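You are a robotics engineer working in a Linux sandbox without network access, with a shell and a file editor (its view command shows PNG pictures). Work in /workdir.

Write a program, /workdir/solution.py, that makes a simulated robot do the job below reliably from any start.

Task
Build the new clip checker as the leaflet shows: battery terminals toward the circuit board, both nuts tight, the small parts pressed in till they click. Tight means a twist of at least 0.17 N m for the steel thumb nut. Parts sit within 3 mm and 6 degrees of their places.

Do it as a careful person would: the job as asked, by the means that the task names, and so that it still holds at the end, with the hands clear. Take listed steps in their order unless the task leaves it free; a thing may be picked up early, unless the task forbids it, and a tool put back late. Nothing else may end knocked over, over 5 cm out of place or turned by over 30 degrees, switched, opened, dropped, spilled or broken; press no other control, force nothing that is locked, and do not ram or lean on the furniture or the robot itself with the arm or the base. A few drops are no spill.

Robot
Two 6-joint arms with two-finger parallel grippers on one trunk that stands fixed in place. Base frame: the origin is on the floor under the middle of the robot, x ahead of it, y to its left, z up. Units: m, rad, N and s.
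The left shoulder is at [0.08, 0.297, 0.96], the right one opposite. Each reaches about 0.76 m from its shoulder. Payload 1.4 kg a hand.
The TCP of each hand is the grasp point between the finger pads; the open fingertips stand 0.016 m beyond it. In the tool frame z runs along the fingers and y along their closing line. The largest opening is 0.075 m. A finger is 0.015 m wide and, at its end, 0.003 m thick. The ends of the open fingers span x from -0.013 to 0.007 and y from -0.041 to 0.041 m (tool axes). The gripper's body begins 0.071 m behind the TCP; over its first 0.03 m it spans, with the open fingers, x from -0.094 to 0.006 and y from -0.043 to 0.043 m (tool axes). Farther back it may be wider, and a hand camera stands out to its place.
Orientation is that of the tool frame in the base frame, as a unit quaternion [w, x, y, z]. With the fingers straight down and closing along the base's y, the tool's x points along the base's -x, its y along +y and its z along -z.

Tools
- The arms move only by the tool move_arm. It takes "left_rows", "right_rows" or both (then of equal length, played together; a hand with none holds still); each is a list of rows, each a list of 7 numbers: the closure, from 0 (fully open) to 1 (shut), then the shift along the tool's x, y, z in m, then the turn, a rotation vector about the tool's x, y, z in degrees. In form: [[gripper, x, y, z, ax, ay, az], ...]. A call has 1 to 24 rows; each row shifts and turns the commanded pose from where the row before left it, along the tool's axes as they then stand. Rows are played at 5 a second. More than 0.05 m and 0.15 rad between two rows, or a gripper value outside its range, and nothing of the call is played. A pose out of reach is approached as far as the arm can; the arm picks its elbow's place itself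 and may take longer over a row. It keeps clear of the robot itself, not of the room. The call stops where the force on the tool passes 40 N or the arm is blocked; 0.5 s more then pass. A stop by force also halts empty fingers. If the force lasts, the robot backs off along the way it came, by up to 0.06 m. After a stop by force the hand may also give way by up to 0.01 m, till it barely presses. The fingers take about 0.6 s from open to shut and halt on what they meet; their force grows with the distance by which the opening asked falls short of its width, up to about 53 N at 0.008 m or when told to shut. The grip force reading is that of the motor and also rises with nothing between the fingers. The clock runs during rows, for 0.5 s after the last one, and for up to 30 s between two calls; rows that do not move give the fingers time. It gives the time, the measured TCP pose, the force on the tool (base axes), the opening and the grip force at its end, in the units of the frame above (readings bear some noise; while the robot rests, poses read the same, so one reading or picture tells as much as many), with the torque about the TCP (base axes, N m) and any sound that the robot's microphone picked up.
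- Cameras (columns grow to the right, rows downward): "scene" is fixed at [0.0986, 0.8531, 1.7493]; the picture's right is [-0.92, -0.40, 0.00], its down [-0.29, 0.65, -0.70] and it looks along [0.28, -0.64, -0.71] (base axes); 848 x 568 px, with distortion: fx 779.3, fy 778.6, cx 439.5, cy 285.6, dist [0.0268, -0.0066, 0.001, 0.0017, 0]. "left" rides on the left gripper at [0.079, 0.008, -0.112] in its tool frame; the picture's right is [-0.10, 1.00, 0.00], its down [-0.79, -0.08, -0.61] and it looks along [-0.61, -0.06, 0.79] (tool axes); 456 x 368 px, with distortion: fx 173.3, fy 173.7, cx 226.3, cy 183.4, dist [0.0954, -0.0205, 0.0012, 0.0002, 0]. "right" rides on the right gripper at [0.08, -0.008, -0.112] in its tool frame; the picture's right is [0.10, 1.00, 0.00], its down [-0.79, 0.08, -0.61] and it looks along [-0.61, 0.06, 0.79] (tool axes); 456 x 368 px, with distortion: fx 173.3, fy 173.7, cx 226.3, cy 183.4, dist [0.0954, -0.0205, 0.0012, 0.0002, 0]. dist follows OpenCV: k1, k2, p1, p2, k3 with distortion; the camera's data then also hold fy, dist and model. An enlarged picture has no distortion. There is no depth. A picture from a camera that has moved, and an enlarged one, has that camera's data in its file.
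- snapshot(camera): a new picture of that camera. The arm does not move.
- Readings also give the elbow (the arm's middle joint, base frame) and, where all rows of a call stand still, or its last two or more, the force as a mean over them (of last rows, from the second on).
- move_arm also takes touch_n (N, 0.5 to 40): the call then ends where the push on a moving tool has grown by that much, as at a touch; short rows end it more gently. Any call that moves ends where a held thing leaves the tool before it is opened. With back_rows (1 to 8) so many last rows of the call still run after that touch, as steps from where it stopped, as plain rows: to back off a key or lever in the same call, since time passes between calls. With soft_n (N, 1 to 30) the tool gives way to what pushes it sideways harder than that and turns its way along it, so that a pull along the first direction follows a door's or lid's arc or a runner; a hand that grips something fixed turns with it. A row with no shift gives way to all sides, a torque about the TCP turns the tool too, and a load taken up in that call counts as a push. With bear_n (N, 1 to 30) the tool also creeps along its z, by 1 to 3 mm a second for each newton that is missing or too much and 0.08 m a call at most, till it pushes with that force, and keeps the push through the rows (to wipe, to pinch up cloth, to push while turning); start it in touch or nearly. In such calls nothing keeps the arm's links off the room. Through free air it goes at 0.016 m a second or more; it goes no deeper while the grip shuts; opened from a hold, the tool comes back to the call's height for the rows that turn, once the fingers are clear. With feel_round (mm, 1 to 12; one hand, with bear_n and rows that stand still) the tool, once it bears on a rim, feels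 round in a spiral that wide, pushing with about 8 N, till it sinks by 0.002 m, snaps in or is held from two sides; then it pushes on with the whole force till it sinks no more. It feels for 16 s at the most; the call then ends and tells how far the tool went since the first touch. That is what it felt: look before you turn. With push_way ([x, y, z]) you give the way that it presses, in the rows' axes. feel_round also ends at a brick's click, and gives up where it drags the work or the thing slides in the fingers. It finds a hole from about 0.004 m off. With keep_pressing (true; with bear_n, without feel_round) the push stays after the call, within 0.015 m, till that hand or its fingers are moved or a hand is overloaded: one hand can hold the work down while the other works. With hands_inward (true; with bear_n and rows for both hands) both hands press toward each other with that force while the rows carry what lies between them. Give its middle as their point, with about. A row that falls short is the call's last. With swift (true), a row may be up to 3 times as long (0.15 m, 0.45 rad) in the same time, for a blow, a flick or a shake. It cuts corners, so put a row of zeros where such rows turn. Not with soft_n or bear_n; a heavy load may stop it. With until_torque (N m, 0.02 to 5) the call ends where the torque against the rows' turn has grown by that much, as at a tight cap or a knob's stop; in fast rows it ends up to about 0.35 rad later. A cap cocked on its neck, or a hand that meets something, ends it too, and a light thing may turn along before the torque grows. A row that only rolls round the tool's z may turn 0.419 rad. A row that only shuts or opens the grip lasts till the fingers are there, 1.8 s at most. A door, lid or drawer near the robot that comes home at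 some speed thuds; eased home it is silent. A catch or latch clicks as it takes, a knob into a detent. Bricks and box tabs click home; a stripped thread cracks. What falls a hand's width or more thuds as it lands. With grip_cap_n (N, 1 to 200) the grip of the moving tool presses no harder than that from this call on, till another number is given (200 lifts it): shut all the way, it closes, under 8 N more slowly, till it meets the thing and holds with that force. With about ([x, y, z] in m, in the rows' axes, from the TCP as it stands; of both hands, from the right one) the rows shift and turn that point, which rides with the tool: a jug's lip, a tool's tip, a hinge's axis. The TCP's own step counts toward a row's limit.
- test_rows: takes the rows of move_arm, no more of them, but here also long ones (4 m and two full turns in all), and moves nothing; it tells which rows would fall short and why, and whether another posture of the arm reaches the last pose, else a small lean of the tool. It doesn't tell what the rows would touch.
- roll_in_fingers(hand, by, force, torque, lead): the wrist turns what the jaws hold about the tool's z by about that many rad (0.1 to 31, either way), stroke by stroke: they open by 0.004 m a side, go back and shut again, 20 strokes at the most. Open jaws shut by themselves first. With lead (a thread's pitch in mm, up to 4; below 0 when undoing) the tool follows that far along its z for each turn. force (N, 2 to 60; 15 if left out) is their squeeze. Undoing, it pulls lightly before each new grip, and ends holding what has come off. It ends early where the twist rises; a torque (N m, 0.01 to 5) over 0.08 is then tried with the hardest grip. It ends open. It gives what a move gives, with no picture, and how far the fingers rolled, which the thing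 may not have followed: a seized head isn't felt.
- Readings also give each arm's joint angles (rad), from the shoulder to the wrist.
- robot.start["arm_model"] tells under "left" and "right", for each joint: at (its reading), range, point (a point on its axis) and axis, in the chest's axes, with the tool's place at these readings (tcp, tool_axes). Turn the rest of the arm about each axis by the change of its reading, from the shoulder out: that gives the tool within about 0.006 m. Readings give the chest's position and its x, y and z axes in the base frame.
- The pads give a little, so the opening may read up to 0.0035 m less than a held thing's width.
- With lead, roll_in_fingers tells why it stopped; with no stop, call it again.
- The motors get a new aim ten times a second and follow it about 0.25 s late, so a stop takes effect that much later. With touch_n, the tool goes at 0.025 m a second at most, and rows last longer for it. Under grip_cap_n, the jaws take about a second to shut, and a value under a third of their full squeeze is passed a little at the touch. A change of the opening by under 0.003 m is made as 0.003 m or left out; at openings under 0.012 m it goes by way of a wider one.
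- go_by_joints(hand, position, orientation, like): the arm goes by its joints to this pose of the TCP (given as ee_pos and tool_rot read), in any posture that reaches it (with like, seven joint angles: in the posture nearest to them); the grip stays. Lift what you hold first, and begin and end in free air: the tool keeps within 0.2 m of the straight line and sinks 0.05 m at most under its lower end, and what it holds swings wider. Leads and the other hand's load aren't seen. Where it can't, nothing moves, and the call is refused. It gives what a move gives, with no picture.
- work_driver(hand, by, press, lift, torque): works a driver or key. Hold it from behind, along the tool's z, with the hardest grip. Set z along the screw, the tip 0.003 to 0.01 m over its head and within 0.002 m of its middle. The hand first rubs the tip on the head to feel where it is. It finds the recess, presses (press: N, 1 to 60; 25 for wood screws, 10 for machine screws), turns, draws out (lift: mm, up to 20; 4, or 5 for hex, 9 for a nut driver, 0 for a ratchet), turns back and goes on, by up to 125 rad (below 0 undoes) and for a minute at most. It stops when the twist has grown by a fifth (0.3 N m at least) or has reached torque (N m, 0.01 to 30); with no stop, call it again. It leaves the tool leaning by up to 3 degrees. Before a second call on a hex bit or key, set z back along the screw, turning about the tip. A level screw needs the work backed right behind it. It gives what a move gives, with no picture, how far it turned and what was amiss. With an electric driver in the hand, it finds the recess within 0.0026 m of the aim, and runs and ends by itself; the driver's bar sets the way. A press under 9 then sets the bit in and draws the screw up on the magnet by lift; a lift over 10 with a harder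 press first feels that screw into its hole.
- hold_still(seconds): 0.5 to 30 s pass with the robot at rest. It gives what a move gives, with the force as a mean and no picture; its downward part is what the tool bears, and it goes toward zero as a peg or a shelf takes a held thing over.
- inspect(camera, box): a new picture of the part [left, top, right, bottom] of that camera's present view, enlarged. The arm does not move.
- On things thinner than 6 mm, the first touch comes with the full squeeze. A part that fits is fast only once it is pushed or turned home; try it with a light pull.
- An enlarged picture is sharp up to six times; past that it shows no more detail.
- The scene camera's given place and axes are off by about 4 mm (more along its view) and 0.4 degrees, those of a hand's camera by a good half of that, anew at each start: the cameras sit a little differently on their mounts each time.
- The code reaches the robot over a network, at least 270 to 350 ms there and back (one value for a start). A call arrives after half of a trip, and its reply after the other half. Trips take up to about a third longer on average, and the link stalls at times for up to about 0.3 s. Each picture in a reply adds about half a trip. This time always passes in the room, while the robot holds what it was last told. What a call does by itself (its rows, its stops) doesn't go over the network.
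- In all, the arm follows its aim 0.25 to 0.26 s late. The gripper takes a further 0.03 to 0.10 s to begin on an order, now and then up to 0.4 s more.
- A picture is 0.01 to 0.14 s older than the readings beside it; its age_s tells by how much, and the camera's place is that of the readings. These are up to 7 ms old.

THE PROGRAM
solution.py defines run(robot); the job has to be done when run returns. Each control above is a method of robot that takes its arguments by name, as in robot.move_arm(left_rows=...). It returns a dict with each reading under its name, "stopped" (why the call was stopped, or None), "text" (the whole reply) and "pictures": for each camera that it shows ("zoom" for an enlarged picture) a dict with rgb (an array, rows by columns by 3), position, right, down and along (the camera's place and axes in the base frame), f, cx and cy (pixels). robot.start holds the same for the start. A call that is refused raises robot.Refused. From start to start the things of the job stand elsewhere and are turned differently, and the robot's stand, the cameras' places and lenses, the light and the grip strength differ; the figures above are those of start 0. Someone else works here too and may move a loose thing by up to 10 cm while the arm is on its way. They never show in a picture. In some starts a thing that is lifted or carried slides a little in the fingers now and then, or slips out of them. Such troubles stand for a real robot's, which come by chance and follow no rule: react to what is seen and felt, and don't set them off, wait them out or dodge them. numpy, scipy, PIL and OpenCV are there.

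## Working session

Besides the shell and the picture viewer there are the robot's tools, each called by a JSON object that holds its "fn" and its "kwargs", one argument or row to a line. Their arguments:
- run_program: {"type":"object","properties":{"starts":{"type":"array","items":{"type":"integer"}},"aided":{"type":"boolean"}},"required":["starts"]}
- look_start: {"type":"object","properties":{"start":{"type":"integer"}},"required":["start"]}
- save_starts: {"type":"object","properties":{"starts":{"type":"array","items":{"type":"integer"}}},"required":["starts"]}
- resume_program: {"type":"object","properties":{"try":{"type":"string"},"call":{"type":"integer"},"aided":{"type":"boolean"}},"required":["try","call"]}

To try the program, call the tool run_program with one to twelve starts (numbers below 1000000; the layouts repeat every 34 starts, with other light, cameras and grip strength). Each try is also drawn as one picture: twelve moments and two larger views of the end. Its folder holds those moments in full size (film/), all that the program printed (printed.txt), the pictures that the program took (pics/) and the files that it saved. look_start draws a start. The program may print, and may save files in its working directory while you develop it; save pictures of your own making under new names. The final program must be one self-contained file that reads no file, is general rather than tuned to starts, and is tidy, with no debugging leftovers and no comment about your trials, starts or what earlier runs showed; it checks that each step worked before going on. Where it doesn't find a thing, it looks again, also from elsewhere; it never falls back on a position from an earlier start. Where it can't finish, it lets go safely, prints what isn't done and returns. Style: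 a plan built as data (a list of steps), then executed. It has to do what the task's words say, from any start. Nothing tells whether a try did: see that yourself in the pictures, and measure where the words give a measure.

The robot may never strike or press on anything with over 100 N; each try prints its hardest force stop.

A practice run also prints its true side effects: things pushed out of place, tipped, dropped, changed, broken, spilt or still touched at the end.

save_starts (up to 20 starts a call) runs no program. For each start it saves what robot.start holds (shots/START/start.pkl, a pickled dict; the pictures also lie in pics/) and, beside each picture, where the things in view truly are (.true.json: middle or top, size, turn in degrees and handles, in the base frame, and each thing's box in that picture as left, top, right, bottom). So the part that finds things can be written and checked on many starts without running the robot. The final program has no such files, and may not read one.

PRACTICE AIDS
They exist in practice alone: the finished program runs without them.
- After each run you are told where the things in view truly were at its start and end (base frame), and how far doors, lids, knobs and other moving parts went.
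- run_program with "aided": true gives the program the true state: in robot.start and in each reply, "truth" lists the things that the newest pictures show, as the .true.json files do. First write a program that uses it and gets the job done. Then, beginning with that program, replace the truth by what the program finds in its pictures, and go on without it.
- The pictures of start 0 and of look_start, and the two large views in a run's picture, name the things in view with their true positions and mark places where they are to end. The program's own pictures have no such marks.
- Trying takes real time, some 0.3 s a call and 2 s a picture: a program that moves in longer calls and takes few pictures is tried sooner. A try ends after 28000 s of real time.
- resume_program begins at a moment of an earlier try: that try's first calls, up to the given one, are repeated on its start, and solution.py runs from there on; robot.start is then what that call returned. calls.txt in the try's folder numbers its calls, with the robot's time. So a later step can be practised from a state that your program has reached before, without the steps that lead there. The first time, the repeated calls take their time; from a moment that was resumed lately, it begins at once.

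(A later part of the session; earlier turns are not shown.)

```bash
cd /workdir/dev; cat src/h_*.py src/i_*.py
```

```text
# ---------------------------------------------------------------- Choosing grips

LEANS = np.add.outer([0, 90, 180, 270], [0, 10, 20, 28, 35, 40, 45, 50, 55, 62, 70, 80]).ravel() * DEG
REGRIP, HOVER, STROKE_STEP, NUT_WIDTH = 6.0, 35 * MM, 8, 24.4 * MM


@lru_cache(None)
def grips(kind):
    """The ways to take a kind of part: the tool's poses in the part's frame, the widths, and how poor each hold is."""
    found = []
    for axis in range(kind.round, 2 if kind.floor else 3):
        size, middle, e = np.array(kind.grip, float), np.array(kind.grip_at, float), np.roll(np.eye(3), -axis, 0)
        if kind.round and axis == 1:
            size[0] = 4
        elif kind.round:
            size, middle = np.array([4, 4, (kind.shape.high - kind.shape.low)[2] / MM]), np.zeros(3)
        half = e[1:] @ size / 2
        face = middle + (grid(*[np.linspace(-1, 1, 25)[1::2]] * 2) * half) @ e[1:]
        turns = [np.c_[np.cross(y, z), y, z] for y in (e[0], -e[0])
                 for z in np.cos(LEANS)[:, None] * e[1] + np.sin(LEANS)[:, None] * e[2]]
        asides = np.arange(-4, 6, 1.5) if kind.round else [-3, 0, 3, 6] + [-10, 13] * int(half.max() > 13)
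        for R in np.swapaxes(kind.distinct(np.swapaxes(turns, 1, 2)), 1, 2):
            for aside, depth in grid(asides, np.arange(-5, 8, 2)):
                tip = middle + R @ (aside, 0, depth)
                x, _, z = ((face - tip) @ R).T
                touch = ((z < -1) & (z > -34) & (x < 5.5) & (x > 0.84 * z - 4.5)).reshape(12, 12)
                touch = (touch & touch.all(1, keepdims=True) if kind.round else touch).ravel()
                area = 4 * half.prod() * touch.mean()
                if area > 10 and (not kind.floor or tip[2] - 6.5 * abs(R[2, 0]) > kind.floor):
                    lever = norm((face[touch].mean(0) - middle) * (1, 1, 0.3))
                    found.append((pose(R, tip * MM - R[:, 2] * FINGERTIP), size[axis] * MM, 40 / area + (lever / 8) ** 2))
    return [np.array(column) for column in zip(*found)]


def way_out(tools):
    """The direction in which the open fingers leave a part: as steeply up as their closing line allows."""
    return unit(UP - tools[..., :3, 1] * tools[..., 2:3, 1])


def effort(arm, relief, tools, width):
    """The cost of gripping or letting go in each of the tool's poses (infinite if it cannot be), and the opening."""
    cost, opening = np.full(len(tools), np.inf), np.full(len(tools), np.nan)
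    tips = grid([-5.5 * MM, 6.5 * MM], [-width / 2, width / 2], [FINGERTIP])
    use = np.nonzero(relief.gap(relief.exact, tools, tips) > 1.5 * MM)[0]
    low, high = (arm.rough_joints(shift(z=z) @ tools[use]) for z in (0, HOVER + 0.01))
    elbow = np.minimum(low[:, 2], high[:, 2])
    free = (np.minimum(leeway(low), leeway(high)) > 0.05) & (elbow > 0.42)
    use, elbow = use[free], elbow[free]
    for chunk in np.array_split(np.arange(len(use)), len(use) // 1000 + 1):
        T = tools[use[chunk]]
        ends, rest = relief.room(arm, T, width, relief.exact)
        strain = (np.maximum(1 - elbow[chunk], 0) / 0.3) ** 2 + 5 * (1 + T[:, 2, 2]) + (T[:, 2, 1] / 0.25) ** 2
        strain += np.maximum(10 * MM - rest, 0) / (5 * MM) + np.where((ends > 1.5 * MM) & (rest > 3 * MM), 0, np.inf)
        tip, eye = (T @ (0, 0, 0.008, 1))[:, :3], (T @ arm.eye)[:, :3, 3] + HOVER * UP
        sight = tip + np.linspace(0.1, 0.7, 25)[:, None, None] * (eye - tip)
        strain += 1.5 * (sight[..., 2] < relief.height(relief.exact, sight)).any(0)
        body = move(T, grid([-94, -44, 6], [-66, 66], [-62, -80, -98]) * MM)
        shelf = np.maximum(body[..., 0] - SHELF_FRONT, body[..., 2] - SHELF_TOP).min(1)
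        strain += np.where(shelf > 0, np.maximum(20 * MM - shelf, 0) / (6 * MM), np.inf)
        left = np.isfinite(strain)
        for spare, layer, fine in ((16, relief.wide, 0), (16, relief.near, 0.7), (8, relief.near, 1.5), (6, relief.exact, 4)):
            clear = np.nonzero(left)[0]
            clear = clear[relief.gap(layer, T[clear], hand_points(round(width / MM) + spare)[0]) > 1.5 * MM]
            cost[use[chunk][clear]], opening[use[chunk][clear]] = strain[clear] + fine, width + spare * MM
            left[clear] = False
    return cost, opening


def longest_stroke(arms, relief, T):
    """The arm, and its tool's poses in a nut's frame, that turn the nut at T furthest clockwise in one grip."""
    turns, options = pose(rot(2, -np.arange(0, 360, STROKE_STEP) * DEG)), []
    for arm, lean in itertools.product(arms, range(-10, 56, 5)):
        R = leaning(0, lean)
        tip = np.array([0.145 * lean - 2.3, 0, 6 * abs(R[2, 0]) - 3]) * MM
        seats = turns @ pose(R, tip - R @ (0.5 * MM, 0, FINGERTIP))
        costs = effort(arm, relief, T @ seats, NUT_WIDTH + 4 * MM)[0]
        for first, count in itertools.product(range(len(turns)), range(4, 21)):
            stroke = np.arange(first, first + count) % len(turns)
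            options.append(((count - 1) / (1 + 0.06 * costs[stroke].max()), arm, seats[stroke]))
    worth, arm, seats = max(options, key=lambda option: option[0])
    if worth == 0:
        raise Hopeless('no arm can turn the nut')
    return arm, seats


def pushing_pose(arms, relief, top, width, failed):
    """The arm, its tool's pose and the point of it that push best on a top, with the fingertips so far apart."""
    axes = leaning(*grid(np.arange(0, 360, 10), np.arange(-10, 51, 5)).T)
    points = np.c_[np.interp(axes[:, 2, 0], (-0.1, 0.1), (6.5, -5.5)), [(0, 16)] * len(axes)] * MM
    tools, costs = pose(axes, top - (axes @ points[..., None])[..., 0]), []
    for arm in arms:
        levers = point_rates(arm.side, arm.rough_joints(tools), FINGERTIP * UP)[:, 3:, 2]
        cost = effort(arm, relief, tools, width)[0] + (norm(levers, axis=1) / 0.03) ** 2
        costs.append(cost + sum(3 * np.exp(6 * (np.sum(axes * T[:3, :3], (1, 2)) - 3)) for by, T in failed if by is arm))
    a, k = np.unravel_index(np.argmin(costs), np.shape(costs))
    if np.isinf(costs[a][k]):
        raise Hopeless('no arm can press there')
    return arms[a], tools[k], points[k]


@dataclass
class Grip:
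    """An arm, its tool's pose in the part's frame before and after the fingers shut, and their gap in both states.

    origin is the tool's pose where it takes the part.
    """
    arm: Arm
    approach: np.ndarray
    seat: np.ndarray
    opening: float
    width: float
    origin: np.ndarray


class Route:
    """How a part gets to its goal, where it may be tilted by one of the tilts: directly, or by way of the mat."""

    def __init__(self, arms, bench, part, goal, tilts):
        self.arms, self.part, self.kind, self.relief = arms, part, part.kind, bench.relief(part)
        self.seats, self.widths, self.flaws = grips(self.kind)
        self.alike = pose(self.kind.symmetry)
        self.goals, self.fines = self.tilted(goal @ self.alike, tilts)
        self.finish = (self.efforts(self.goals, 0.25)[0] + self.fines[:, None, None]).min(0) + self.flaws

    def tilted(self, poses, tilts):
        """The poses, also tilted a little about their lowest points, and a fine for each."""
        turns = [(np.eye(3), 0)] + [(rot(axis, sign * tilt * DEG), tilt / 3) for tilt in tilts
                                    for axis, sign in grid([0, 1], [1, -1])]
        turns, fines = (np.array(column) for column in zip(*turns))
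        R = poses[:, None, :3, :3] @ turns
        before, after = (-(M[..., 2, :] @ self.kind.shape.points.T).min(-1, keepdims=True) for M in (R[:, :1], R))
        lever = (R @ poses[:, None, 2, :3, None])[..., 0] * before
        places = poses[:, None, :3, 3] + lever * (1, 1, 0) + (after - before) * UP
        return pose(R, places).reshape(-1, 4, 4), np.tile(fines, len(poses))

    def efforts(self, poses, skew):
        """Costs and openings by pose, arm and grip; the closing line may slope by the sine skew."""
        costs, openings = np.full((2, len(poses), len(self.arms), len(self.seats)), np.inf, np.float32)
        slope, fall = (poses[:, 2, :3] @ self.seats[:, :3, axis].T for axis in (1, 2))
        for width in np.unique(self.widths):
            p, g = np.nonzero((fall < -0.55) & (abs(slope) < skew) & (self.widths == width))
            for a, arm in enumerate(self.arms):
                costs[p, a, g], openings[p, a, g] = effort(arm, self.relief, poses[p] @ self.seats[g], width)
        return costs, openings

    @cached_property
    def stages(self):
        """Poses on the mat to put the part down in, the cost of going on from each, and of going there by each grip."""
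        kind, relief, poses = self.kind, self.relief, []
        turns = kind.orientations(20)
        upright = [(R @ self.alike[:, :3, :3])[..., 2, 2].max(-1) for R in (turns[:, None], self.part.pose[:3, :3])]
        turns = turns[upright[0] > min(upright[1], 0.9) - 0.8]
        room = cv2.distanceTransform((abs(relief.exact - MAT) < 0.1 * MM).astype(np.uint8), cv2.DIST_L2, 3)
        for _ in range(7):
            cell = np.array(np.unravel_index(np.argmax(room), room.shape))
            if room[tuple(cell)] > 25:
                poses += list(kind.resting(turns, relief.CORNER + cell * MM, MAT))
            cv2.circle(room, cell[::-1].tolist(), 70, 0, -1)
        poses = np.array(poses).reshape(-1, 4, 4)
        poses = poses[relief.gap(relief.wide, poses, kind.shape.bulk) > -1 * MM]
        takes, gives = np.zeros((2, len(poses), *self.finish.shape), np.float32)
        for k, T in enumerate(poses):
            alike, fines = self.tilted(T @ self.alike, (10,) * int(T[2, 2] > 0.9))
            costs = self.efforts(alike, 0.1)[0]
            takes[k], gives[k] = costs[fines == 0].min(0), (costs + fines[:, None, None]).min(0)
        onward = self.finish
        for _ in range(4):
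            values = (takes + onward).min((1, 2)) + REGRIP
            onward = np.minimum(self.finish, (gives + values[:, None, None]).min(0, initial=np.inf) + self.flaws)
        return poses, values, onward

    def take(self):
        """The best grip for the part as it lies; it may have to swivel a little into the fingers."""
        T = self.part.pose
        if self.kind.round:
            T = T @ pose(rot(2, np.arctan2(T[2, 1], T[2, 0])))
        swivels = np.repeat([0, -15, 15], len(self.alike))
        poses = nudge(T, np.outer(swivels * DEG, np.r_[0, 0, 0, UP])) @ np.resize(self.alike, (len(swivels), 4, 4))
        costs, openings = self.efforts(poses, 0.55)
        costs += abs(swivels)[:, None, None] / 4
        for arm, tool in self.part.failed:
            likeness = np.einsum('pij,gjk,ik->pg', poses[:, :3, :3], self.seats[:, :3, :3], tool[:3, :3], optimize=True)
            costs[:, self.arms.index(arm)] += 3 * np.exp(6 * (likeness - 3))
        onward = self.finish if (costs + self.finish).min() < 2 * REGRIP else self.stages[2]
        p, a, g = np.unravel_index(np.argmin(costs + onward), costs.shape)
        self.cost = (costs + onward)[p, a, g]  # dev
        self.parts = np.array([costs[p, a, g], self.flaws[g], self.finish[a, g] - self.flaws[g], swivels[p]])  # dev
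        if np.isinf((costs + onward)[p, a, g]):
            raise Trouble(f'there is no way to bring the {self.part.name} to its place')
        self.direct = self.finish[a, g] <= onward[a, g]
        self.part.pose = T @ self.alike[p % len(self.alike)]
        tool = poses[p] @ self.seats[g]
        return Grip(self.arms[a], inv(self.part.pose) @ tool, self.seats[g], float(openings[p, a, g]), self.widths[g], tool)

    def give(self, grip):
        """Where to put the part that is truly held so: its pose, whether that is the goal, and the opening."""
        def best(poses, fines):
            tools = poses @ grip.seat
            use = np.nonzero((tools[:, 2, 2] < -0.5) & (abs(tools[:, 2, 1]) < 0.3))[0]
            costs, openings = effort(grip.arm, self.relief, tools[use], grip.width)
            k = np.argmin(np.r_[costs + fines[use], np.inf])
            return (costs[k] + fines[use[k]], poses[use[k]], openings[k]) if len(use) else (np.inf, None, None)

        cost, T, opening = best(self.goals, self.fines)
        if np.isfinite(cost) and (self.direct or cost < REGRIP):
            return T, True, opening
        stages, values, _ = self.stages
        poses, fines = self.tilted((stages[:, None] @ self.alike).reshape(-1, 4, 4), (6, 12))
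        cost, T, opening = best(poses, fines + np.repeat(np.minimum(values, 100), len(poses) // max(len(stages), 1)))
        if np.isinf(cost):
            raise Trouble(f'there is no room to put the {self.part.name} down')
        return T, False, opening
# ---------------------------------------------------------------- Picking up and putting down

def raised(tool, by=HOVER):
    return shift(*way_out(tool) * by) @ tool


class Handler(Finder):
    """Takes parts and puts them down, each time by what the hand's own camera shows just before."""

    def sight_part(self, arm, part, expected, tilt=1.5):
        """Where this arm sees a part that should lie about at the expected pose."""
        shape = part.kind.shape
        picture = self.picture(arm, expected[:3, 3], shape.radius + 12 * MM, self.bench.things(part))
        spread = deviation((5, 5, 3), (tilt, tilt, 3))
        guesses = [nudge(expected, np.r_[0, 0, z * MM, 0, 0, yaw * DEG]) for z, yaw in grid([-4, 0, 4], [-3, 0, 3])]
        fit = locate(shape, guesses, [picture], 14 * MM, spread, 4)
        fit = polish(shape, fit, [picture], spread, deviation(0.6, 0.03 / shape.radius), 5, pose(expected[:3, :3], fit.pose[:3, 3]))
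        trace_fit('sight ' + part.name, shape, fit, [picture], 'moved', offset(expected, fit.pose) / deviation(1, 1))  # dev
        if fit.share < 0.4:
            part.lose()
            raise Trouble(f'the {part.name} is not where it was')
        return fit.pose

    def sight_held(self, part, grip):
        """Finds how the part truly sits in the fingers."""
        arm, shape = grip.arm, part.kind.shape
        if abs(arm.opening - grip.width + 1.5 * MM) > 3.5 * MM:
            raise Trouble(f'the {part.name} is not held as planned')
        expected = arm.pose @ inv(grip.seat)
        picture = self.picture(arm, expected[:3, 3], shape.radius + 8 * MM, self.bench.things(part))
        options = dict(spread=deviation((2, 0.5, 2), (1.5, 6, 1.5)), axes=arm.pose[:3, :3], prior=expected)
        guesses = [nudge(expected, np.r_[0, 0, 0, arm.pose[:3, 1] * turn * DEG]) for turn in (0, -4, 4, -9, 9)]
        fit = best_of([refine(shape, expected, [picture], **options),
                       locate(shape, guesses, [picture], 5 * MM, keep=3, **options)])
        fit = polish(shape, fit, [picture], jolt=deviation((0.6, 0.2, 0.6), np.array([0.01, 0.03, 0.01]) / shape.radius), tries=6, **options)
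        trace_fit('held ' + part.name, shape, fit, [picture], 'moved', np.kron(np.eye(2), arm.pose[:3, :3].T) @ offset(expected, fit.pose) / deviation(1, 1), 'opening', arm.opening)  # dev
        if fit.share < 0.3:
            raise Trouble(f'the {part.name} does not show between the fingers')
        grip.seat, part.pose = inv(fit.pose) @ arm.pose, fit.pose

    def fit_case(self, picture):
        """The case's pose as a picture shows it."""
        shape, case, spread = self.bench.assembly, self.bench.case, deviation(2, 0.4)
        fit = polish(shape, refine(shape, case, [picture], spread), [picture], spread, deviation(0.7, 0.2), 3, case)
        if fit.share < 0.4:
            fit = best_of([fit, locate(shape, [case], [picture], 20 * MM, spread, 1)])
        trace_fit('case', shape, fit, [picture], 'moved', offset(case, fit.pose) / deviation(1, 1))  # dev
        if fit.share < 0.28:
            raise Trouble('the case does not show where it was')
        return fit.pose

    def sight_case(self, arm, point, radius):
        """The case's pose as this arm sees it round a point of it."""
        return self.fit_case(self.picture(arm, point, radius, self.bench.things()[1:]))

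    def measure(self, part, expected):
        """Finds a part that was put into the case, by pictures from two sides that are each aligned on the case."""
        bench, shape, arm = self.bench, part.kind.shape, self.active
        part.pose, border = expected, 32 * MM
        pictures = [self.picture(arm, expected[:3, 3], shape.radius + border, bench.things(part))]
        for k in range(2):
            if k:
                self.close_view(part.kind, expected, pictures, border, part)
            picture, screens = pictures[k], pictures[k].screens
            picture.screens = screens[-1:] + [shape.front_faces(picture.view @ expected)]
            hand = inv(picture.camera) @ self.active.pose
            picture.stand(bench.case @ inv(self.fit_case(picture)) @ picture.camera)
            picture.hide_behind(bench.things(part) + [(fingers(self.active.opening), picture.camera @ hand)])
        options = dict(spread=deviation(2, 3), slack=0.2 * MM, prior=expected)
        fit = polish(shape, refine(shape, expected, pictures, **options), pictures, tries=8,
                     jolt=deviation(1, 0.04 / shape.radius), **options)
        trace_fit('measure ' + part.name, shape, fit, pictures, 'off', offset(inv(bench.case) @ expected, inv(bench.case) @ part.kind.nearest(fit.pose, expected)) / deviation(1, 1))  # dev
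        part.pose = fit.pose
        if fit.share < 0.36:
            part.lose()
            raise Trouble(f'the {part.name} does not show where it was put')

    def pick(self, part, grip):
        arm = grip.arm
        self.travel(arm, arm.joints_for(raised(grip.origin)))
        arm.open_to(grip.opening)
        tool = self.sight_part(arm, part, part.pose) @ grip.approach
        if norm(offset(grip.origin, tool)[:3]) > 9 * MM:
            part.lose()
            raise Trouble(f'the {part.name} has moved')
        grip.origin = tool
        arm.glide(raised(tool, 16 * MM))
        arm.settle(raised(tool, 16 * MM), 1.5 * MM)
        arm.glide(tool, 4 * MM)
        arm.settle(tool, 1.0 * MM, tries=4)
        trace('  at grip: miss', offset(tool, arm.pose) / deviation(1, 1), 'F', arm.force)  # dev
        if norm(arm.miss(tool, FINGERTIP * UP)) > 3.5 * MM:
            raise Trouble(f'the fingers do not get round the {part.name}')
        arm.shut(part.kind.squeeze)
        trace('  shut: opening', arm.opening * 1e3, 'of', grip.width * 1e3, 'moved', offset(tool, arm.pose) / deviation(1, 1), 'grip force', STATE['last'][arm.name + '_finger_force'])  # dev
        arm.glide(raised(arm.pose))
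        self.sight_held(part, grip)

    def hover(self, part, grip, T):
        """Carries the part to above the pose T."""
        self.travel(grip.arm, grip.arm.joints_for(shift(z=HOVER) @ T @ grip.seat), (part, inv(grip.seat)))
        self.sight_held(part, grip)

    def let_go(self, part, grip, opening):
        arm = grip.arm
        arm.bear(0, arm.pose, np.zeros(3))
        part.pose = arm.pose @ inv(grip.seat)
        arm.open_to(opening)
        arm.glide(raised(arm.pose))

    def put_aside(self, part, grip, T, opening):
        """Puts the held part down on the mat, to take it anew."""
        arm, kind = grip.arm, part.kind
        self.hover(part, grip, T)
        tool = T @ grip.seat
        arm.glide(shift(z=7 * MM) @ tool)
        arm.lower(tool, 8 * MM, inv(grip.seat)[:3, 3])
        self.let_go(part, grip, opening)
        flat = kind.levelled(part.pose, 60)
        part.pose = kind.resting(flat[:3, :3], flat[:3, 3], MAT)
        seen = self.sight_part(arm, part, part.pose)
        part.pose = kind.resting(kind.levelled(seen, 60)[:3, :3], seen[:3, 3], MAT)

    def give_up_grip(self, part, grip):
        """After trouble: brings back what the hand still holds, frees the hand, and forgets where the part is."""
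        arm = grip.arm
        part.failed.append((arm, grip.origin))
        with suppress(Trouble):
            if arm.holding:
                self.travel(arm, arm.joints_for(shift(z=HOVER) @ grip.origin), (part, inv(grip.seat)))
                arm.glide(shift(z=15 * MM) @ grip.origin)
                arm.lower(grip.origin, 2 * MM, FINGERTIP * UP)
                self.let_go(part, grip, max(grip.opening, arm.opening + 10 * MM))
        if arm.closure == 1:
            part.pose = arm.pose @ inv(grip.seat)
        part.lose()
        self.back_off(arm)

    def back_off(self, arm):
        """Lets go and lifts the hand clear."""
        with suppress(Trouble):
            if arm.holding:
                arm.open_to(arm.opening + 10 * MM)
            if arm.pose[2, 3] < MAT + 0.09:
                arm.glide(raised(arm.pose, 25 * MM))
            arm.open_to(max(arm.opening, 30 * MM))
```

```bash
cd /workdir/dev; cat src/j_*.py src/k_*.py; cat devtools.py x_build.py lg.sh build.py
```

```text
# ---------------------------------------------------------------- Fitting the parts

# How far above its place a part rests before it is fixed in each way.
RISE = {'lay': 0.0, 'press': 1.5 * MM, 'screw': 6 * MM}
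PECKS = np.array([(0, 0), (1, 0.3), (-0.7, 0.8), (-0.3, -1), (0.8, -0.9), (0, 0)]) * MM
NUT_TORQUE, PITCH = 0.24, 1 * MM


class Builder(Handler):
    """Carries out the steps of the plan."""

    def place_of(self, step):
        """The pose that a step's part is to have, in the case's frame."""
        return self.bench.seats[step.host] @ shift(*np.array(step.place) * MM - KINDS[step.part].shape.low[2] * UP)

    def sits(self, step, part, rise, slack=1.0):
        """Whether a part sits straight in its place, or above it by no more than rise."""
        goal = self.bench.case @ self.place_of(step)
        miss = offset(goal, part.kind.nearest(part.pose, goal))
        tilt = slack * (2.5 if step.fixing == 'lay' else 7) * DEG
        return norm(miss[:2]) < 2.7 * MM and miss[2] < rise + slack * 1.4 * MM and norm(miss[3:]) < tilt

    def insert(self, step, part, grip, T):
        """Lowers the held part to the pose T, anew if it lands on a rim. Gives the tool's pose there."""
        arm, seat, reach = grip.arm, inv(self.bench.case) @ T, 0.04 + 0.7 * part.kind.shape.radius
        self.hover(part, grip, T)
        case, depth, highest = self.sight_case(arm, T[:3, 3], reach), step.depth * MM - RISE[step.fixing], 0
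        for k, aside in enumerate(PECKS):
            arm.glide(shift(z=depth + 7 * MM) @ case @ seat @ grip.seat, 5 * MM)
            self.sight_held(part, grip)
            case = self.sight_case(arm, T[:3, 3], reach)
            tool, foot = case @ seat @ grip.seat, move(inv(grip.seat), part.kind.shape.low[2] * UP)
            arm.settle(shift(*aside, depth + 4.5 * MM) @ tool, 0.8 * MM, foot)
            height = arm.lower(shift(*aside) @ tool, 3 * MM, foot)
            trace('  lowered', height * 1e3, 'miss', arm.miss(tool, foot) * 1e3)  # dev
            if height < max((2.6 + 0.3 * k) * MM, highest - depth + 1 * MM):
                return tool
            highest = max(highest, height)
        raise Trouble(f'the {part.name} does not go into its place')

    @staticmethod
    def press(arm, tool, point, most):
        """Pushes down harder and harder, till something snaps."""
        for force in range(8, most + 1, 4):
            if 'snap' not in arm.heard:
                arm.bear(force, tool, point)
                trace('    press', force, arm.miss(tool, point) * 1e3, offset(tool, arm.pose)[3:] / DEG, 'F', arm.force, 'lag', arm.ordered - arm.joints)  # dev

    def bring(self, step, part):
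        """Takes a part to its place, or to where it can be gripped better. Tells whether it snapped in."""
        goal = shift(z=RISE[step.fixing]) @ self.bench.case @ self.place_of(step)
        route = Route(self.arms, self.bench, part, goal, (4, 8) if step.depth < 4 else (3,))
        grip = route.take()
        arm = grip.arm
        trace('ROUTE', part.name, arm.name, 'cost', route.cost, route.parts, 'direct', route.direct, 'lean', np.arccos(min(-grip.origin[2, 2], 1)) / DEG, 'opening', grip.opening, 'tip', move(grip.seat, FINGERTIP * UP) * 1e3)  # dev
        arm.heard = ''
        try:
            self.pick(part, grip)
            T, final, opening = route.give(grip)
            trace('  give', final, T[:3, 3] * 1e3, 'tilt', np.arccos(min(abs(T[2, 2]), 1)) / DEG, 'lean', np.arccos(-(T @ grip.seat)[2, 2]) / DEG, 'opening', opening, 'q', arm.joints_for(T @ grip.seat))  # dev
            if not final:
                self.put_aside(part, grip, T, opening)
                return False
            tool = self.insert(step, part, grip, T)
            if step.fixing == 'press':
                arm.shut(200)
                with suppress(Trouble):
                    self.press(arm, tool, move(inv(grip.seat), part.kind.shape.low[2] * UP), 28)
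            self.let_go(part, grip, opening)
        except Trouble:
            self.give_up_grip(part, grip)
            raise
        if step.fixing == 'press' and 'snap' in arm.heard:
            return True
        self.measure(part, goal)
        return False

    def push_home(self, step, part):
        """Presses a part that stands in its socket with the fingertips. Tells whether it snapped in."""
        shape = part.kind.shape
        top, opening = part.pose[:3, 3] + (shape.high[2] - 0.5 * MM) * UP, 0.45 * min(part.kind.grip[:2]) * MM
        arm, tool, point = pushing_pose(self.arms, self.bench.relief(part), top, opening, part.failed)
        part.failed.append((arm, tool))
        self.travel(arm, arm.joints_for(raised(tool, 20 * MM)))
        arm.open_to(opening + 2 * MM)
        tool = self.sight_case(arm, top, 0.05) @ inv(self.bench.case) @ tool
        arm.heard = ''
        with suppress(Trouble):
            arm.glide(raised(tool, 6 * MM), 5 * MM)
            arm.settle(raised(tool, 6 * MM), 1 * MM, point)
            if arm.lower(tool, 5 * MM, point) > -5 * MM:
                self.press(arm, tool, point, 40)
            arm.bear(0, arm.pose, point)
        self.back_off(arm)
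        if 'snap' not in arm.heard:
            self.measure(part, part.pose)
        return 'snap' in arm.heard

    def screw_down(self, step, part):
        """Turns a nut that sits on its stud, stroke by stroke. Tells whether it is down and tight."""
        goal = self.bench.case @ self.place_of(step)
        arm, seats = longest_stroke(self.arms, self.bench.relief(part), goal)
        turns, opening, stops = (len(seats) - 1) * STROKE_STEP / 360, NUT_WIDTH + 11 * MM, 0
        T = part.pose = shift(z=part.pose[2, 3] - goal[2, 3]) @ goal
        trace('STROKE', arm.name, turns * 360, 'lean', np.arccos(-seats[0][2, 2]) / DEG)  # dev
        self.travel(arm, arm.joints_for(raised(T @ seats[0])))
        arm.open_to(opening)
        T = pose(goal[:3, :3], self.sight_part(arm, part, T)[:3, 3])
        arm.glide(raised(T @ seats[0], 16 * MM))
        arm.settle(raised(T @ seats[0], 16 * MM), 1.5 * MM)
        arm.glide(T @ seats[0], 4 * MM)
        for _ in range(int(7 / turns) + 4):
            arm.settle(T @ seats[0], 1.5 * MM, tries=3)
            arm.shut(200)
            if abs(arm.opening - NUT_WIDTH + 2 * MM) > 3 * MM:
                raise Trouble('the fingers miss the nut')
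            path = arm.joints_for(shift(z=np.linspace(0, -turns * PITCH - 1 * MM, len(seats))) @ T @ seats)
            stops = stops + 1 if arm.twist(path[1:], NUT_TORQUE) else 0
            trace('  stroke', stops, 'miss', offset(T @ seats[-1], arm.pose) / deviation(1, 1), 'F', arm.force, 'M', arm.moment)  # dev
            arm.open_to(opening)
            if stops == 2:
                break
            arm.sweep(np.r_[[arm.ordered], path[np.argmin(norm(path - arm.joints, axis=1))::-1]])
            T = shift(z=-turns * PITCH * (not stops)) @ T
            T = shift(*(self.sight_part(arm, part, T) - T)[:3, 3] / 3) @ T
        arm.glide(raised(arm.pose))
        self.measure(part, shift(z=min(T[2, 3] - goal[2, 3], RISE['screw']) * (stops < 2)) @ goal)
        return stops == 2 and self.sits(step, part, 1 * MM)

    def choose(self, step):
        """The loose part for a step: one that is known to lie near its place, if there is a choice."""
        goal = self.bench.case @ self.place_of(step)
        return min((part for part in self.bench.parts if part.name == step.part),
                   key=lambda part: np.inf if part.pose is None else norm((part.pose - goal)[:3, 3]))

    def carry_out(self, step):
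        """Works on a step from whatever the cameras show, till its part is fixed in its place."""
        part, done = self.choose(step), False
        for attempt in range(14):
            try:
                if part.pose is None:
                    self.find_again(part)
                if not self.sits(step, part, RISE[step.fixing] * 1.3, 1 + attempt / 12):
                    done = self.bring(step, part)
                elif step.fixing == 'press':
                    done = self.push_home(step, part)
                else:
                    done = step.fixing == 'lay' or self.screw_down(step, part)
            except Trouble as trouble:
                print(f'{step.part}: {trouble}')
                trace('TROUBLE', trouble)  # dev
                self.back_off(self.active)
            if done:
                self.bench.build_in(part, self.place_of(step))
                return
        raise Hopeless(f'the {step.part} does not get fixed in its place')

    def withdraw(self):
        """Takes the hands clear of the work."""
        if self.active is not None:
            self.back_off(self.active)
            with suppress(Trouble):
                self.activate(None)
# ---------------------------------------------------------------- The plan

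@dataclass(frozen=True)
class Step:
    """Brings a part to a place on its host (mm: x, y and the height of its foot) and fixes it there in some way.

    depth is how far the part goes down after its foot has reached the rim or the pegs that guide it.
    """
    part: str
    host: str
    place: tuple
    depth: float
    fixing: str


PLAN = [
    Step('battery', 'case', (-34, -26, 4), 3, 'lay'),
    Step('ballast', 'case', (-35, 26, 4), 3, 'lay'),
    Step('circuit board', 'case', (31, 0, 10), 9, 'lay'),
    Step('buzzer', 'circuit board', (14, -14.1, 2), 5, 'press'),
    Step('relay', 'circuit board', (14, 21, 2), 5, 'press'),
    Step('panel', 'case', (0, 0, 38), 16, 'lay'),
    Step('nut', 'case', (-70, 12, 41.7), 12.3, 'screw'),
    Step('nut', 'case', (70, 12, 41.7), 12.3, 'screw'),
    Step('key top', 'panel', (19, -43, 3.5), 5, 'press'),
    Step('rocker', 'panel', (-35, -37, 3.5), 5, 'press'),
    Step('nest', 'panel', (-25, 18, 3.5), 11, 'press'),
    Step('red lens', 'panel', (22, -16, 3.5), 5, 'press'),
    Step('green lens', 'panel', (22, 12, 3.5), 5, 'press'),
    Step('orange lens', 'panel', (22, 40, 3.5), 5, 'press'),
]


def run(robot):
    builder, to_do = Builder(robot, Bench([Part(step.part) for step in PLAN])), list(PLAN)
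    try:
        builder.get_bearings()
        builder.survey()
        while to_do:
            builder.carry_out(to_do[0])
            to_do.pop(0)
        print('The clip checker is built.')
    except (Trouble, Hopeless) as reason:
        print(f'Stopped, because {reason}. Not fitted: {", ".join(step.part for step in to_do)}.')
    finally:
        builder.withdraw()
"""hooks for lines tagged # dev"""
import os,pickle,time,numpy as np,cv2
np.set_printoptions(precision=2,suppress=True,linewidth=250)
STATE=dict(clock=0,calls=0,pics=0,fits=0,t0=time.time(),last=None)
def trace(*a):
    with open('log.txt','a') as f: print(f"[{STATE['clock']:.0f}s c{STATE['calls']}]",*[round(float(x),4) if isinstance(x,(float,np.floating)) else x for x in a],file=f)
def trace_call(arm,reply):
    STATE['clock']=reply['clock']; STATE['last']=reply
    extra=[l for l in reply['text'].split('\n') if not l.startswith(('clock','left','right','chest'))]
    if extra or reply['stopped']: trace('  TEXT',extra,reply['stopped'])
def trace_picture(arm,p):
    STATE['pics']+=1; p.number=STATE['pics']; p.arm=arm.name
    os.makedirs('seen',exist_ok=True)
    pickle.dump(dict(rgb=p.rgb,f=p.f,centre=p.centre,camera=p.camera,tool=arm.pose,opening=arm.opening,arm=arm.name,white=arm.white,joints=arm.joints,ordered=arm.ordered),open(f'seen/{p.number}.pkl','wb'))
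def overlay(p,items,s=1.5,pad=45):
    im=cv2.resize((255*(p.rgb/255.)**0.7).astype(np.uint8),None,fx=s,fy=s,interpolation=cv2.INTER_CUBIC); allpx=[]
    for k,(sh,T) in enumerate(items):
        px=p.outline(sh,T,4.0)[1]; allpx.append(px)
        for x,y in ((px+0.5)*s-0.5).round().astype(int): im[y:y+2,x:x+2]=[(255,0,255),(255,255,0),(0,255,0)][k%3]
    px=np.concatenate(allpx)*s
    if pad and len(px):
        lo=np.maximum(px.min(0)-pad*s,0).astype(int); hi=(px.max(0)+pad*s).astype(int); im=im[lo[1]:hi[1],lo[0]:hi[0]]
    return im
def trace_fit(tag,shape,fit,pictures,*more):
    STATE['fits']+=1; os.makedirs('fits',exist_ok=True); T=fit.pose
    trace(f"fit{STATE['fits']}",tag,'pics',[p.number for p in pictures],f'share {fit.share:.2f} len {fit.length:.0f} at',(T[:3,3]*1e3).round(1),f'tilt {np.degrees(np.arccos(np.clip(T[2,2],-1,1))):.1f}',*more)
    for k,p in enumerate(pictures): cv2.imwrite(f"fits/{STATE['fits']}_{k}.jpg",overlay(p,[(shape,T)])[...,::-1],[1,93])
MATCHES=[]
def trace_match(name,fit,miss,pictures): MATCHES.append((name,fit,miss,pictures))
def start_no(): return int(os.getcwd().split('start')[-1].split('_')[0])
class Counted:
    def __init__(s,r):
        s.r=r; s.start=r.start; s.Refused=r.Refused; fn=f'/workdir/cache/pics{start_no()}.pkl'
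        if {'left','right'}<=set(r.start.get('pictures',{})): pickle.dump(r.start['pictures'],open(fn,'wb'))
        else: s.start=dict(r.start,pictures=pickle.load(open(fn,'rb')) if os.path.exists(fn) else pickle.load(open(f'/workdir/shots/{start_no()}/start.pkl','rb'))['pictures'])
    def __getattr__(s,n):
        f=getattr(s.r,n)
        def g(**k): STATE['calls']+=1; return f(**k)
        return g
def save_state(F,fn):
    pickle.dump(dict(case=F.bench.case,white={a.name:a.white for a in F.arms},arms={a.name:(a.faults,a.eye) for a in F.arms},parts=[(p.name,p.pose) for p in F.bench.parts],lofts=F.bench.assembly.lofts,seats=F.bench.seats,
        live={a.name:(a.ordered,a.in_step,a.closure,a.squeeze) for a in F.arms},active=F.active and F.active.name,calls=STATE['calls'],step=STATE.get('step')),open(fn,'wb'))
def load_state(F,fn,live=False):
    S=pickle.load(open(fn,'rb')); b=F.bench; b.case=S['case']; P=type(b.parts[0])
    b.parts=[P(n,T) for n,T in S['parts']]
    if 'lofts' in S: b.assembly=type(b.assembly)(*S['lofts']); b.seats=S['seats']
    for a in F.arms:
        a.faults,a.eye=S['arms'][a.name]; a.white=S['white'][a.name]
        if live:
            a.ordered,a.in_step,a.closure,a.squeeze=S['live'][a.name]
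            if S['active']==a.name: F.active=a
        else: a.jump(F.waiting_joints(a)); a.open_to(0.075)
    return S
def checkpoint(F,k): STATE['step']=k; os.makedirs('state',exist_ok=True); save_state(F,f'state/{k}.pkl')
def resume(F,where):
    run,k=where; S=load_state(F,f'/workdir/runs/{run}/state/{k}.pkl',True); STATE['calls']=S['calls']; return k
def run(robot):
    import traceback
    robot=Counted(robot)
    F=Builder(robot,Bench([Part(s.part) for s in PLAN])); cache=f'/workdir/cache/{start_no()}.pkl'
    try:
        first=0
        if RESUME: first=resume(F,RESUME)
        elif os.path.exists(cache) and CACHE: load_state(F,cache); F.active=F.arms[0]
        else:
            F.get_bearings(); F.survey(); save_state(F,cache)
        for k,step in enumerate(PLAN):
            if k<first or k not in STEPS: continue
            trace('STEP',k,step.part,'cpu',time.process_time(),'real',time.time()-STATE['t0']); checkpoint(F,k)
            F.carry_out(step); checkpoint(F,k+1)
        trace('DONE cpu',time.process_time(),'real',time.time()-STATE['t0'])
    except Exception: trace(traceback.format_exc()); print('failed')
    F.withdraw()
RESUME=None; STEPS=range(14); CACHE=True
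#!/bin/bash
# lg.sh RUN t0 t1 : compact log between two sim times
awk -v a=$2 -v b=$3 '{t=substr($1,2)+0} t>=a && t<=b' /workdir/runs/$1/log.txt | grep -v "TEXT \['stops so far: [0-9]*\(, the hardest at [0-9]* N\)\?'\] None" | { if [ -z "$4" ]; then grep -v '    lower '; else cat; fi; } | sed -e 's/ c[0-9]*\]/]/' -e 's/ pics//' -e 's/ opening 0\.0/ o/' -e "s/'\] stopped.*//" | tr -s ' ' | cut -c1-${W:-175}
import sys,glob,re
"""build.py [final | tail.py]"""
arg=sys.argv[1] if len(sys.argv)>1 else ''
src='\n\n'.join(open(f).read().strip('\n')+'\n' for f in sorted(glob.glob('/workdir/dev/src/*.py')))
if arg=='final': src=''.join(l for l in src.splitlines(True) if not l.rstrip().endswith('# dev'))
else:
    src=src.replace("\nMM = 1e-3","\nimport sys; sys.path.insert(0, '/workdir/dev')\nfrom devtools import *\nMM = 1e-3",1)
    open('/workdir/dev/sol.py','w').write(src)
    if arg and arg!='lib': src+='\n\n'+open(arg).read()
compile(src,'solution.py','exec')
if arg!='lib': open('/workdir/solution.py','w').write(src)
print(len(src.splitlines()),'lines')
```

```bash
cd /workdir; grep -h "STEP\|DONE" runs/028_start4/log.txt | cut -c1-120; W=200 dev/lg.sh 028_start13 600 900 | head -60
```

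```text
[494s c171] STEP 0 battery cpu 79.155 real 625.2456
[677s c264] STEP 1 ballast cpu 141.5043 real 1577.5163
[782s c315] STEP 2 circuit board cpu 144.1505 real 1762.5176
[879s c363] STEP 3 buzzer cpu 147.1173 real 1928.6041
[960s c406] STEP 4 relay cpu 149.5539 real 2109.7561
[1068s c470] STEP 5 panel cpu 151.7556 real 2377.5852
[1259s c568] STEP 6 nut cpu 164.5433 real 2743.1894
[1843s c834] STEP 7 nut cpu 178.7005 real 4020.4248
[2345s c1037] STEP 8 key top cpu 191.242 real 4995.5707
[2484s c1102] STEP 9 rocker cpu 201.5227 real 5260.304
[2651s c1174] STEP 10 nest cpu 223.1005 real 5552.2406
[2851s c1271] STEP 11 red lens cpu 241.8355 real 5949.7733
[2998s c1343] STEP 12 green lens cpu 251.9327 real 6196.8222
[3862s c1702] STEP 13 orange lens cpu 329.9194 real 7316.3152
[4080s c1797] DONE cpu 343.8166 real 7598.3836
[602s] fit29 held ballast [84] share 0.63 len 345 at [415.2 111.6 794.9] tilt 179.5 moved [ 0.03 -0.03 0.08 -0.01 0.35 -0.02] o296
[602s] fit30 case [85] share 0.51 len 2125 at [390.4 78.7 749.9] tilt 0.4 moved [-0.25 0.87 0.16 -0.2 0.35 -0.22]
[607s] fit31 held ballast [86] share 0.63 len 294 at [413.6 114.2 765.6] tilt 179.5 moved [ 0.04 0.1 -0.08 -0.42 0.19 -0.06] o296
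[607s] fit32 case [87] share 0.48 len 1902 at [390.3 78.5 750. ] tilt 0.5 moved [-0.3 0.69 0.28 -0.29 0.41 -0.14]
[629s] lowered 2.9749 miss [0.74 0.78 2.97]
[632s] fit33 held ballast [88] share 0.63 len 310 at [415.5 114.3 766.9] tilt 178.8 moved [ 0.05 -0.02 -0.04 0.38 0.13 0.09] o296
[632s] fit34 case [89] share 0.48 len 1917 at [390.3 78.4 750.2] tilt 0.5 moved [-0.31 0.55 0.53 -0.37 0.36 -0.14]
[656s] lowered 1.7289 miss [ 0.87 -0.39 1.73]
[662s] fit35 case [90] share 0.49 len 2294 at [390.2 77.2 750.2] tilt 0.4 moved [-0.42 -0.55 0.49 -0.26 0.26 -0.34]
[677s] fit36 case [91] share 0.47 len 1978 at [390.8 79. 750.5] tilt 0.3 moved [ 0.14 1.22 0.79 0.09 0.31 -0.1 ]
[677s] fit37 measure ballast [90, 91] share 0.52 len 342 at [416.2 112.3 762.2] tilt 3.1 off [ 0.2 -0.8 0.52 -0.21 -3.05 0.32]
[677s] ROUTE ballast left cost 3.3885 [1.51 0.38 1.5 0. ] direct True lean 3.0595 o38 tip [3. 0. 1.]
[692s] fit38 sight ballast [92] share 0.66 len 297 at [415.8 109.7 758.7] tilt 177.9 moved [-0.4 -2.65 -3.51 0.96 0.03 -0.57]
[701s] at grip: miss [-0.39 0.36 -1.13 0.05 0.17 0.11] F [-2.1 1.6 0.7]
[703s] shut: opening 35.2 of 30.0 moved [ 0.07 0.66 -1.14 0.02 0.06 0.09] grip force 39.9
[735s] TROUBLE the ballast is not held as planned
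[844s] lead ballast 0.35 [513.27 -3.89 753.56]
[864s] fit39 ballast [114, 115] share 0.29 len 398 at [513.2 -2.4 752. ] tilt 7.8 lead ballast ways [] rivals {}
[864s] missing ['ballast']
```

```bash
cd /workdir; W=220 dev/lg.sh 028_start17 1900 2300 | head -60; ls runs/028_start17 | head -20
```

```text
[1902s] fit91 case [188] share 0.38 len 2485 at [494.1 32. 746.5] tilt 0.3 moved [-1.85 -1.5 -3.23 -0.08 0.32 0. ]
[1902s] fit92 measure relay [187, 188] share 0.69 len 80 at [517. -11.1 772.2] tilt 0.2 off [-0.22 -0.46 -0.03 -0.1 -0.17 0.71]
[1909s] fit93 case [189] share 0.24 len 2503 at [494.9 26.9 747.7] tilt 0.6 moved [-1.1 -6.52 -2.03 0.36 0.52 -0.47]
[1909s] TROUBLE the case does not show where it was
[1923s] fit94 case [190] share 0.40 len 1548 at [493.3 31.3 746.6] tilt 0.3 moved [-2.7 -2.2 -3.11 -0.26 0.21 -0.13]
[1953s] press 8 [-0.92 -0.22 -0.8 ] [-0.11 0.38 0.18] F [-9.2 -5.9 8.3] lag [ 0. 0.05 0.03 0.04 -0. 0. ]
[1955s] press 12 [-1.86 0.18 -2.18] [-0.02 0.65 0.24] F [ 3.2 3.7 13.1] lag [ 0. 0.07 0.05 0.04 0. -0. ]
[1956s] press 16 [-2.03 -0.01 -3.76] [-0.05 0.73 0.23] F [ 2.7 2. 16.8] lag [ 0. 0.1 0.07 0.06 0. -0. ]
[1958s] press 20 [-3.47 -0.37 -6.01] [-0.19 0.93 0.4 ] F [ 0.1 0.9 21.1] lag [-0. 0.13 0.08 0.08 -0. -0. ]
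[1960s] press 24 [-5.64 -0.7 -8.65] [-0.57 1.38 0.38] F [-2. -1.2 23.8] lag [-0. 0.15 0.1 0.08 -0. -0. ]
[1962s] TEXT ['heard: snap', 'stops so far: 2', 'stopped in row 3 (right hand): the arm was blocked (hand on something outside); the commanded pose is now the measured one
[1967s] STEP 5 panel cpu 226.0342 real 3852.2715
[1967s] ROUTE panel left cost 2.1457 [1.4 0.42 0.32 0. ] direct True lean 0.0013 o517 tip [-22. 18. 6.]
[1991s] fit95 sight panel [191] share 0.65 len 2396 at [507.2 233.9 748.4] tilt 0.3 moved [ 2.21 -0.76 -1.31 0.27 -0.04 -0.01]
[2002s] at grip: miss [-0.17 0.2 -0.55 -0.03 0.07 -0.1 ] F [-3.6 1.1 -0.5]
[2004s] shut: opening 35.1 of 35.7 moved [ 0.17 -0.14 -0.24 -0.03 -0.07 0.1 ] grip force 50.1
[2007s] fit96 held panel [192] share 0.60 len 2285 at [510.3 233.2 787. ] tilt 0.8 moved [ 0.75 -0.1 0.07 0.07 0.11 0.08] o351
[2007s] give True [495.97 33.45 787.7 ] tilt 0.0 lean 0.1357 o517 q [0.43 1.03 0.95 1.09 1.56 2.01]
[2016s] fit97 held panel [193] share 0.60 len 2282 at [493.4 34.6 813.9] tilt 1.2 moved [-0.04 -0.03 -0.22 0.04 -0.12 -0.03] o351
[2016s] fit98 case [194] share 0.00 len 0 at [496. 33.5 749.7] tilt 0.0 moved [0. 0. 0. 0. 0. 0.]
[2027s] TEXT ['stops so far: 3, the hardest at 40 N', 'stopped in row 2 (left hand): the force on the tool passed its limit at 40 N (the readings are from after the stop); the commanded pose is now the measured one
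[2032s] TEXT ['stops so far: 4, the hardest at 40 N', 'stopped in row 8 (left hand): the force on the tool passed its limit at 40 N (the readings are from after the stop); the commanded pose is now the measured one
[2032s] TROUBLE the case does not show where it was
[2034s] TEXT ['stops so far: 5, the hardest at 40 N', 'stopped in row 5 (left hand): the force on the tool passed its limit at 40 N (the readings are from after the stop); the commanded pose is now the measured one
[2036s] TEXT ['stops so far: 6, the hardest at 40 N', 'stopped in row 7 (left hand): the force on the tool passed its limit at 40 N (the readings are from after the stop); the commanded pose is now the measured one
[2039s] TEXT ['stops so far: 7, the hardest at 40 N', 'stopped in row 6 (left hand): the force on the tool passed its limit at 40 N (the readings are from after the stop); the commanded pose is now the measured one
[2041s] TEXT ['stops so far: 8, the hardest at 40 N', 'stopped in row 5 (left hand): the force on the tool passed its limit at 40 N (the readings are from after the stop); the commanded pose is now the measured one
[2043s] TEXT ['stops so far: 9, the hardest at 40 N', 'stopped in row 7 (left hand): the force on the tool passed its limit at 40 N (the readings are from after the stop); the commanded pose is now the measured one
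[2046s] TEXT ['stops so far: 10, the hardest at 40 N', 'stopped in row 6 (left hand): the force on the tool passed its limit at 40 N (the readings are from after the stop); the commanded pose is now the measured one
[2048s] TEXT ['stops so far: 11, the hardest at 40 N', 'stopped in row 7 (left hand): the force on the tool passed its limit at 40 N (the readings are from after the stop); the commanded pose is now the measured one
[2050s] TEXT ['stops so far: 12, the hardest at 40 N', 'stopped in row 5 (left hand): the force on the tool passed its limit at 40 N (the readings are from after the stop); the commanded pose is now the measured one
[2053s] TEXT ['stops so far: 13, the hardest at 40 N', 'stopped in row 7 (left hand): the force on the tool passed its limit at 40 N (the readings are from after the stop); the commanded pose is now the measured one
[2055s] TEXT ['stops so far: 14, the hardest at 40 N', 'stopped in row 7 (left hand): the force on the tool passed its limit at 40 N (the readings are from after the stop); the commanded pose is now the measured one
[2058s] TEXT ['stops so far: 15, the hardest at 40 N', 'stopped in row 7 (left hand): the force on the tool passed its limit at 40 N (the readings are from after the stop); the commanded pose is now the measured one
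[2060s] TEXT ['stops so far: 16, the hardest at 40 N', 'stopped in row 5 (left hand): the force on the tool passed its limit at 40 N (the readings are from after the stop); the commanded pose is now the measured one
[2063s] TEXT ['stops so far: 17, the hardest at 40 N', 'stopped in row 7 (left hand): the force on the tool passed its limit at 40 N (the readings are from after the stop); the commanded pose is now the measured one
[2065s] TEXT ['stops so far: 18, the hardest at 40 N', 'stopped in row 7 (left hand): the force on the tool passed its limit at 40 N (the readings are from after the stop); the commanded pose is now the measured one
[2068s] TEXT ['stops so far: 19, the hardest at 40 N', 'stopped in row 7 (left hand): the force on the tool passed its limit at 40 N (the readings are from after the stop); the commanded pose is now the measured one
[2070s] TEXT ['stops so far: 20, the hardest at 40 N', 'stopped in row 6 (left hand): the force on the tool passed its limit at 40 N (the readings are from after the stop); the commanded pose is now the measured one
[2072s] TEXT ['stops so far: 21, the hardest at 40 N', 'stopped in row 7 (left hand): the force on the tool passed its limit at 40 N (the readings are from after the stop); the commanded pose is now the measured one
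[2075s] TEXT ['stops so far: 22, the hardest at 40 N', 'stopped in row 6 (left hand): the force on the tool passed its limit at 40 N (the readings are from after the stop); the commanded pose is now the measured one
[2078s] TEXT ['stops so far: 23, the hardest at 40 N', 'stopped in row 8 (left hand): the force on the tool passed its limit at 40 N (the readings are from after the stop); the commanded pose is now the measured one
[2080s] TEXT ['stops so far: 24, the hardest at 40 N', 'stopped in row 7 (left hand): the force on the tool passed its limit at 40 N (the readings are from after the stop); the commanded pose is now the measured one
[2082s] TEXT ['stops so far: 25, the hardest at 40 N', 'stopped in row 7 (left hand): the force on the tool passed its limit at 40 N (the readings are from after the stop); the commanded pose is now the measured one
[2085s] TEXT ['stops so far: 26, the hardest at 40 N', 'stopped in row 6 (left hand): the force on the tool passed its limit at 40 N (the readings are from after the stop); the commanded pose is now the measured one
[2085s] missing ['panel']
[2087s] TEXT ['stops so far: 27, the hardest at 40 N', 'stopped in row 6 (left hand): the force on the tool passed its limit at 40 N (the readings are from after the stop); the commanded pose is now the measured one
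[2089s] TEXT ['stops so far: 28, the hardest at 40 N', 'stopped in row 5 (left hand): the force on the tool passed its limit at 40 N (the readings are from after the stop); the commanded pose is now the measured one
[2091s] TEXT ['stops so far: 29, the hardest at 40 N', 'stopped in row 5 (left hand): the force on the tool passed its limit at 40 N (the readings are from after the stop); the commanded pose is now the measured one
[2094s] TEXT ['stops so far: 30, the hardest at 40 N', 'stopped in row 6 (left hand): the force on the tool passed its limit at 40 N (the readings are from after the stop); the commanded pose is now the measured one
[2096s] TEXT ['stops so far: 31, the hardest at 40 N', 'stopped in row 4 (left hand): the force on the tool passed its limit at 40 N (the readings are from after the stop); the commanded pose is now the measured one
[2098s] TEXT ['stops so far: 32, the hardest at 40 N', 'stopped in row 6 (left hand): the force on the tool passed its limit at 40 N (the readings are from after the stop); the commanded pose is now the measured one
[2100s] TEXT ['stops so far: 33, the hardest at 40 N', 'stopped in row 6 (left hand): the force on the tool passed its limit at 40 N (the readings are from after the stop); the commanded pose is now the measured one
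[2103s] TEXT ['stops so far: 34, the hardest at 40 N', 'stopped in row 6 (left hand): the force on the tool passed its limit at 40 N (the readings are from after the stop); the commanded pose is now the measured one
[2106s] TEXT ['stops so far: 35, the hardest at 40 N', 'stopped in row 10 (left hand): the force on the tool passed its limit at 40 N (the readings are from after the stop); the commanded pose is now the measured one
[2109s] TEXT ['stops so far: 36, the hardest at 40 N', 'stopped in row 6 (left hand): the force on the tool passed its limit at 40 N (the readings are from after the stop); the commanded pose is now the measured one
[2111s] TEXT ['stops so far: 37, the hardest at 40 N', 'stopped in row 5 (left hand): the force on the tool passed its limit at 40 N (the readings are from after the stop); the commanded pose is now the measured one
[2113s] TEXT ['stops so far: 38, the hardest at 40 N', 'stopped in row 3 (left hand): the force on the tool passed its limit at 40 N (the readings are from after the stop); the commanded pose is now the measured one
[2115s] TEXT ['stops so far: 39, the hardest at 40 N', 'stopped in row 7 (left hand): the force on the tool passed its limit at 40 N (the readings are from after the stop); the commanded pose is now the measured one
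[2121s] TEXT ['stops so far: 40, the hardest at 40 N', 'stopped in row 5 (left hand): the force on the tool passed its limit at 40 N (the readings are from after the stop); the commanded pose is now the measured one
calls.txt
film
film.png
fits
log.txt
pics
printed.txt
seen
solution.py
state
```

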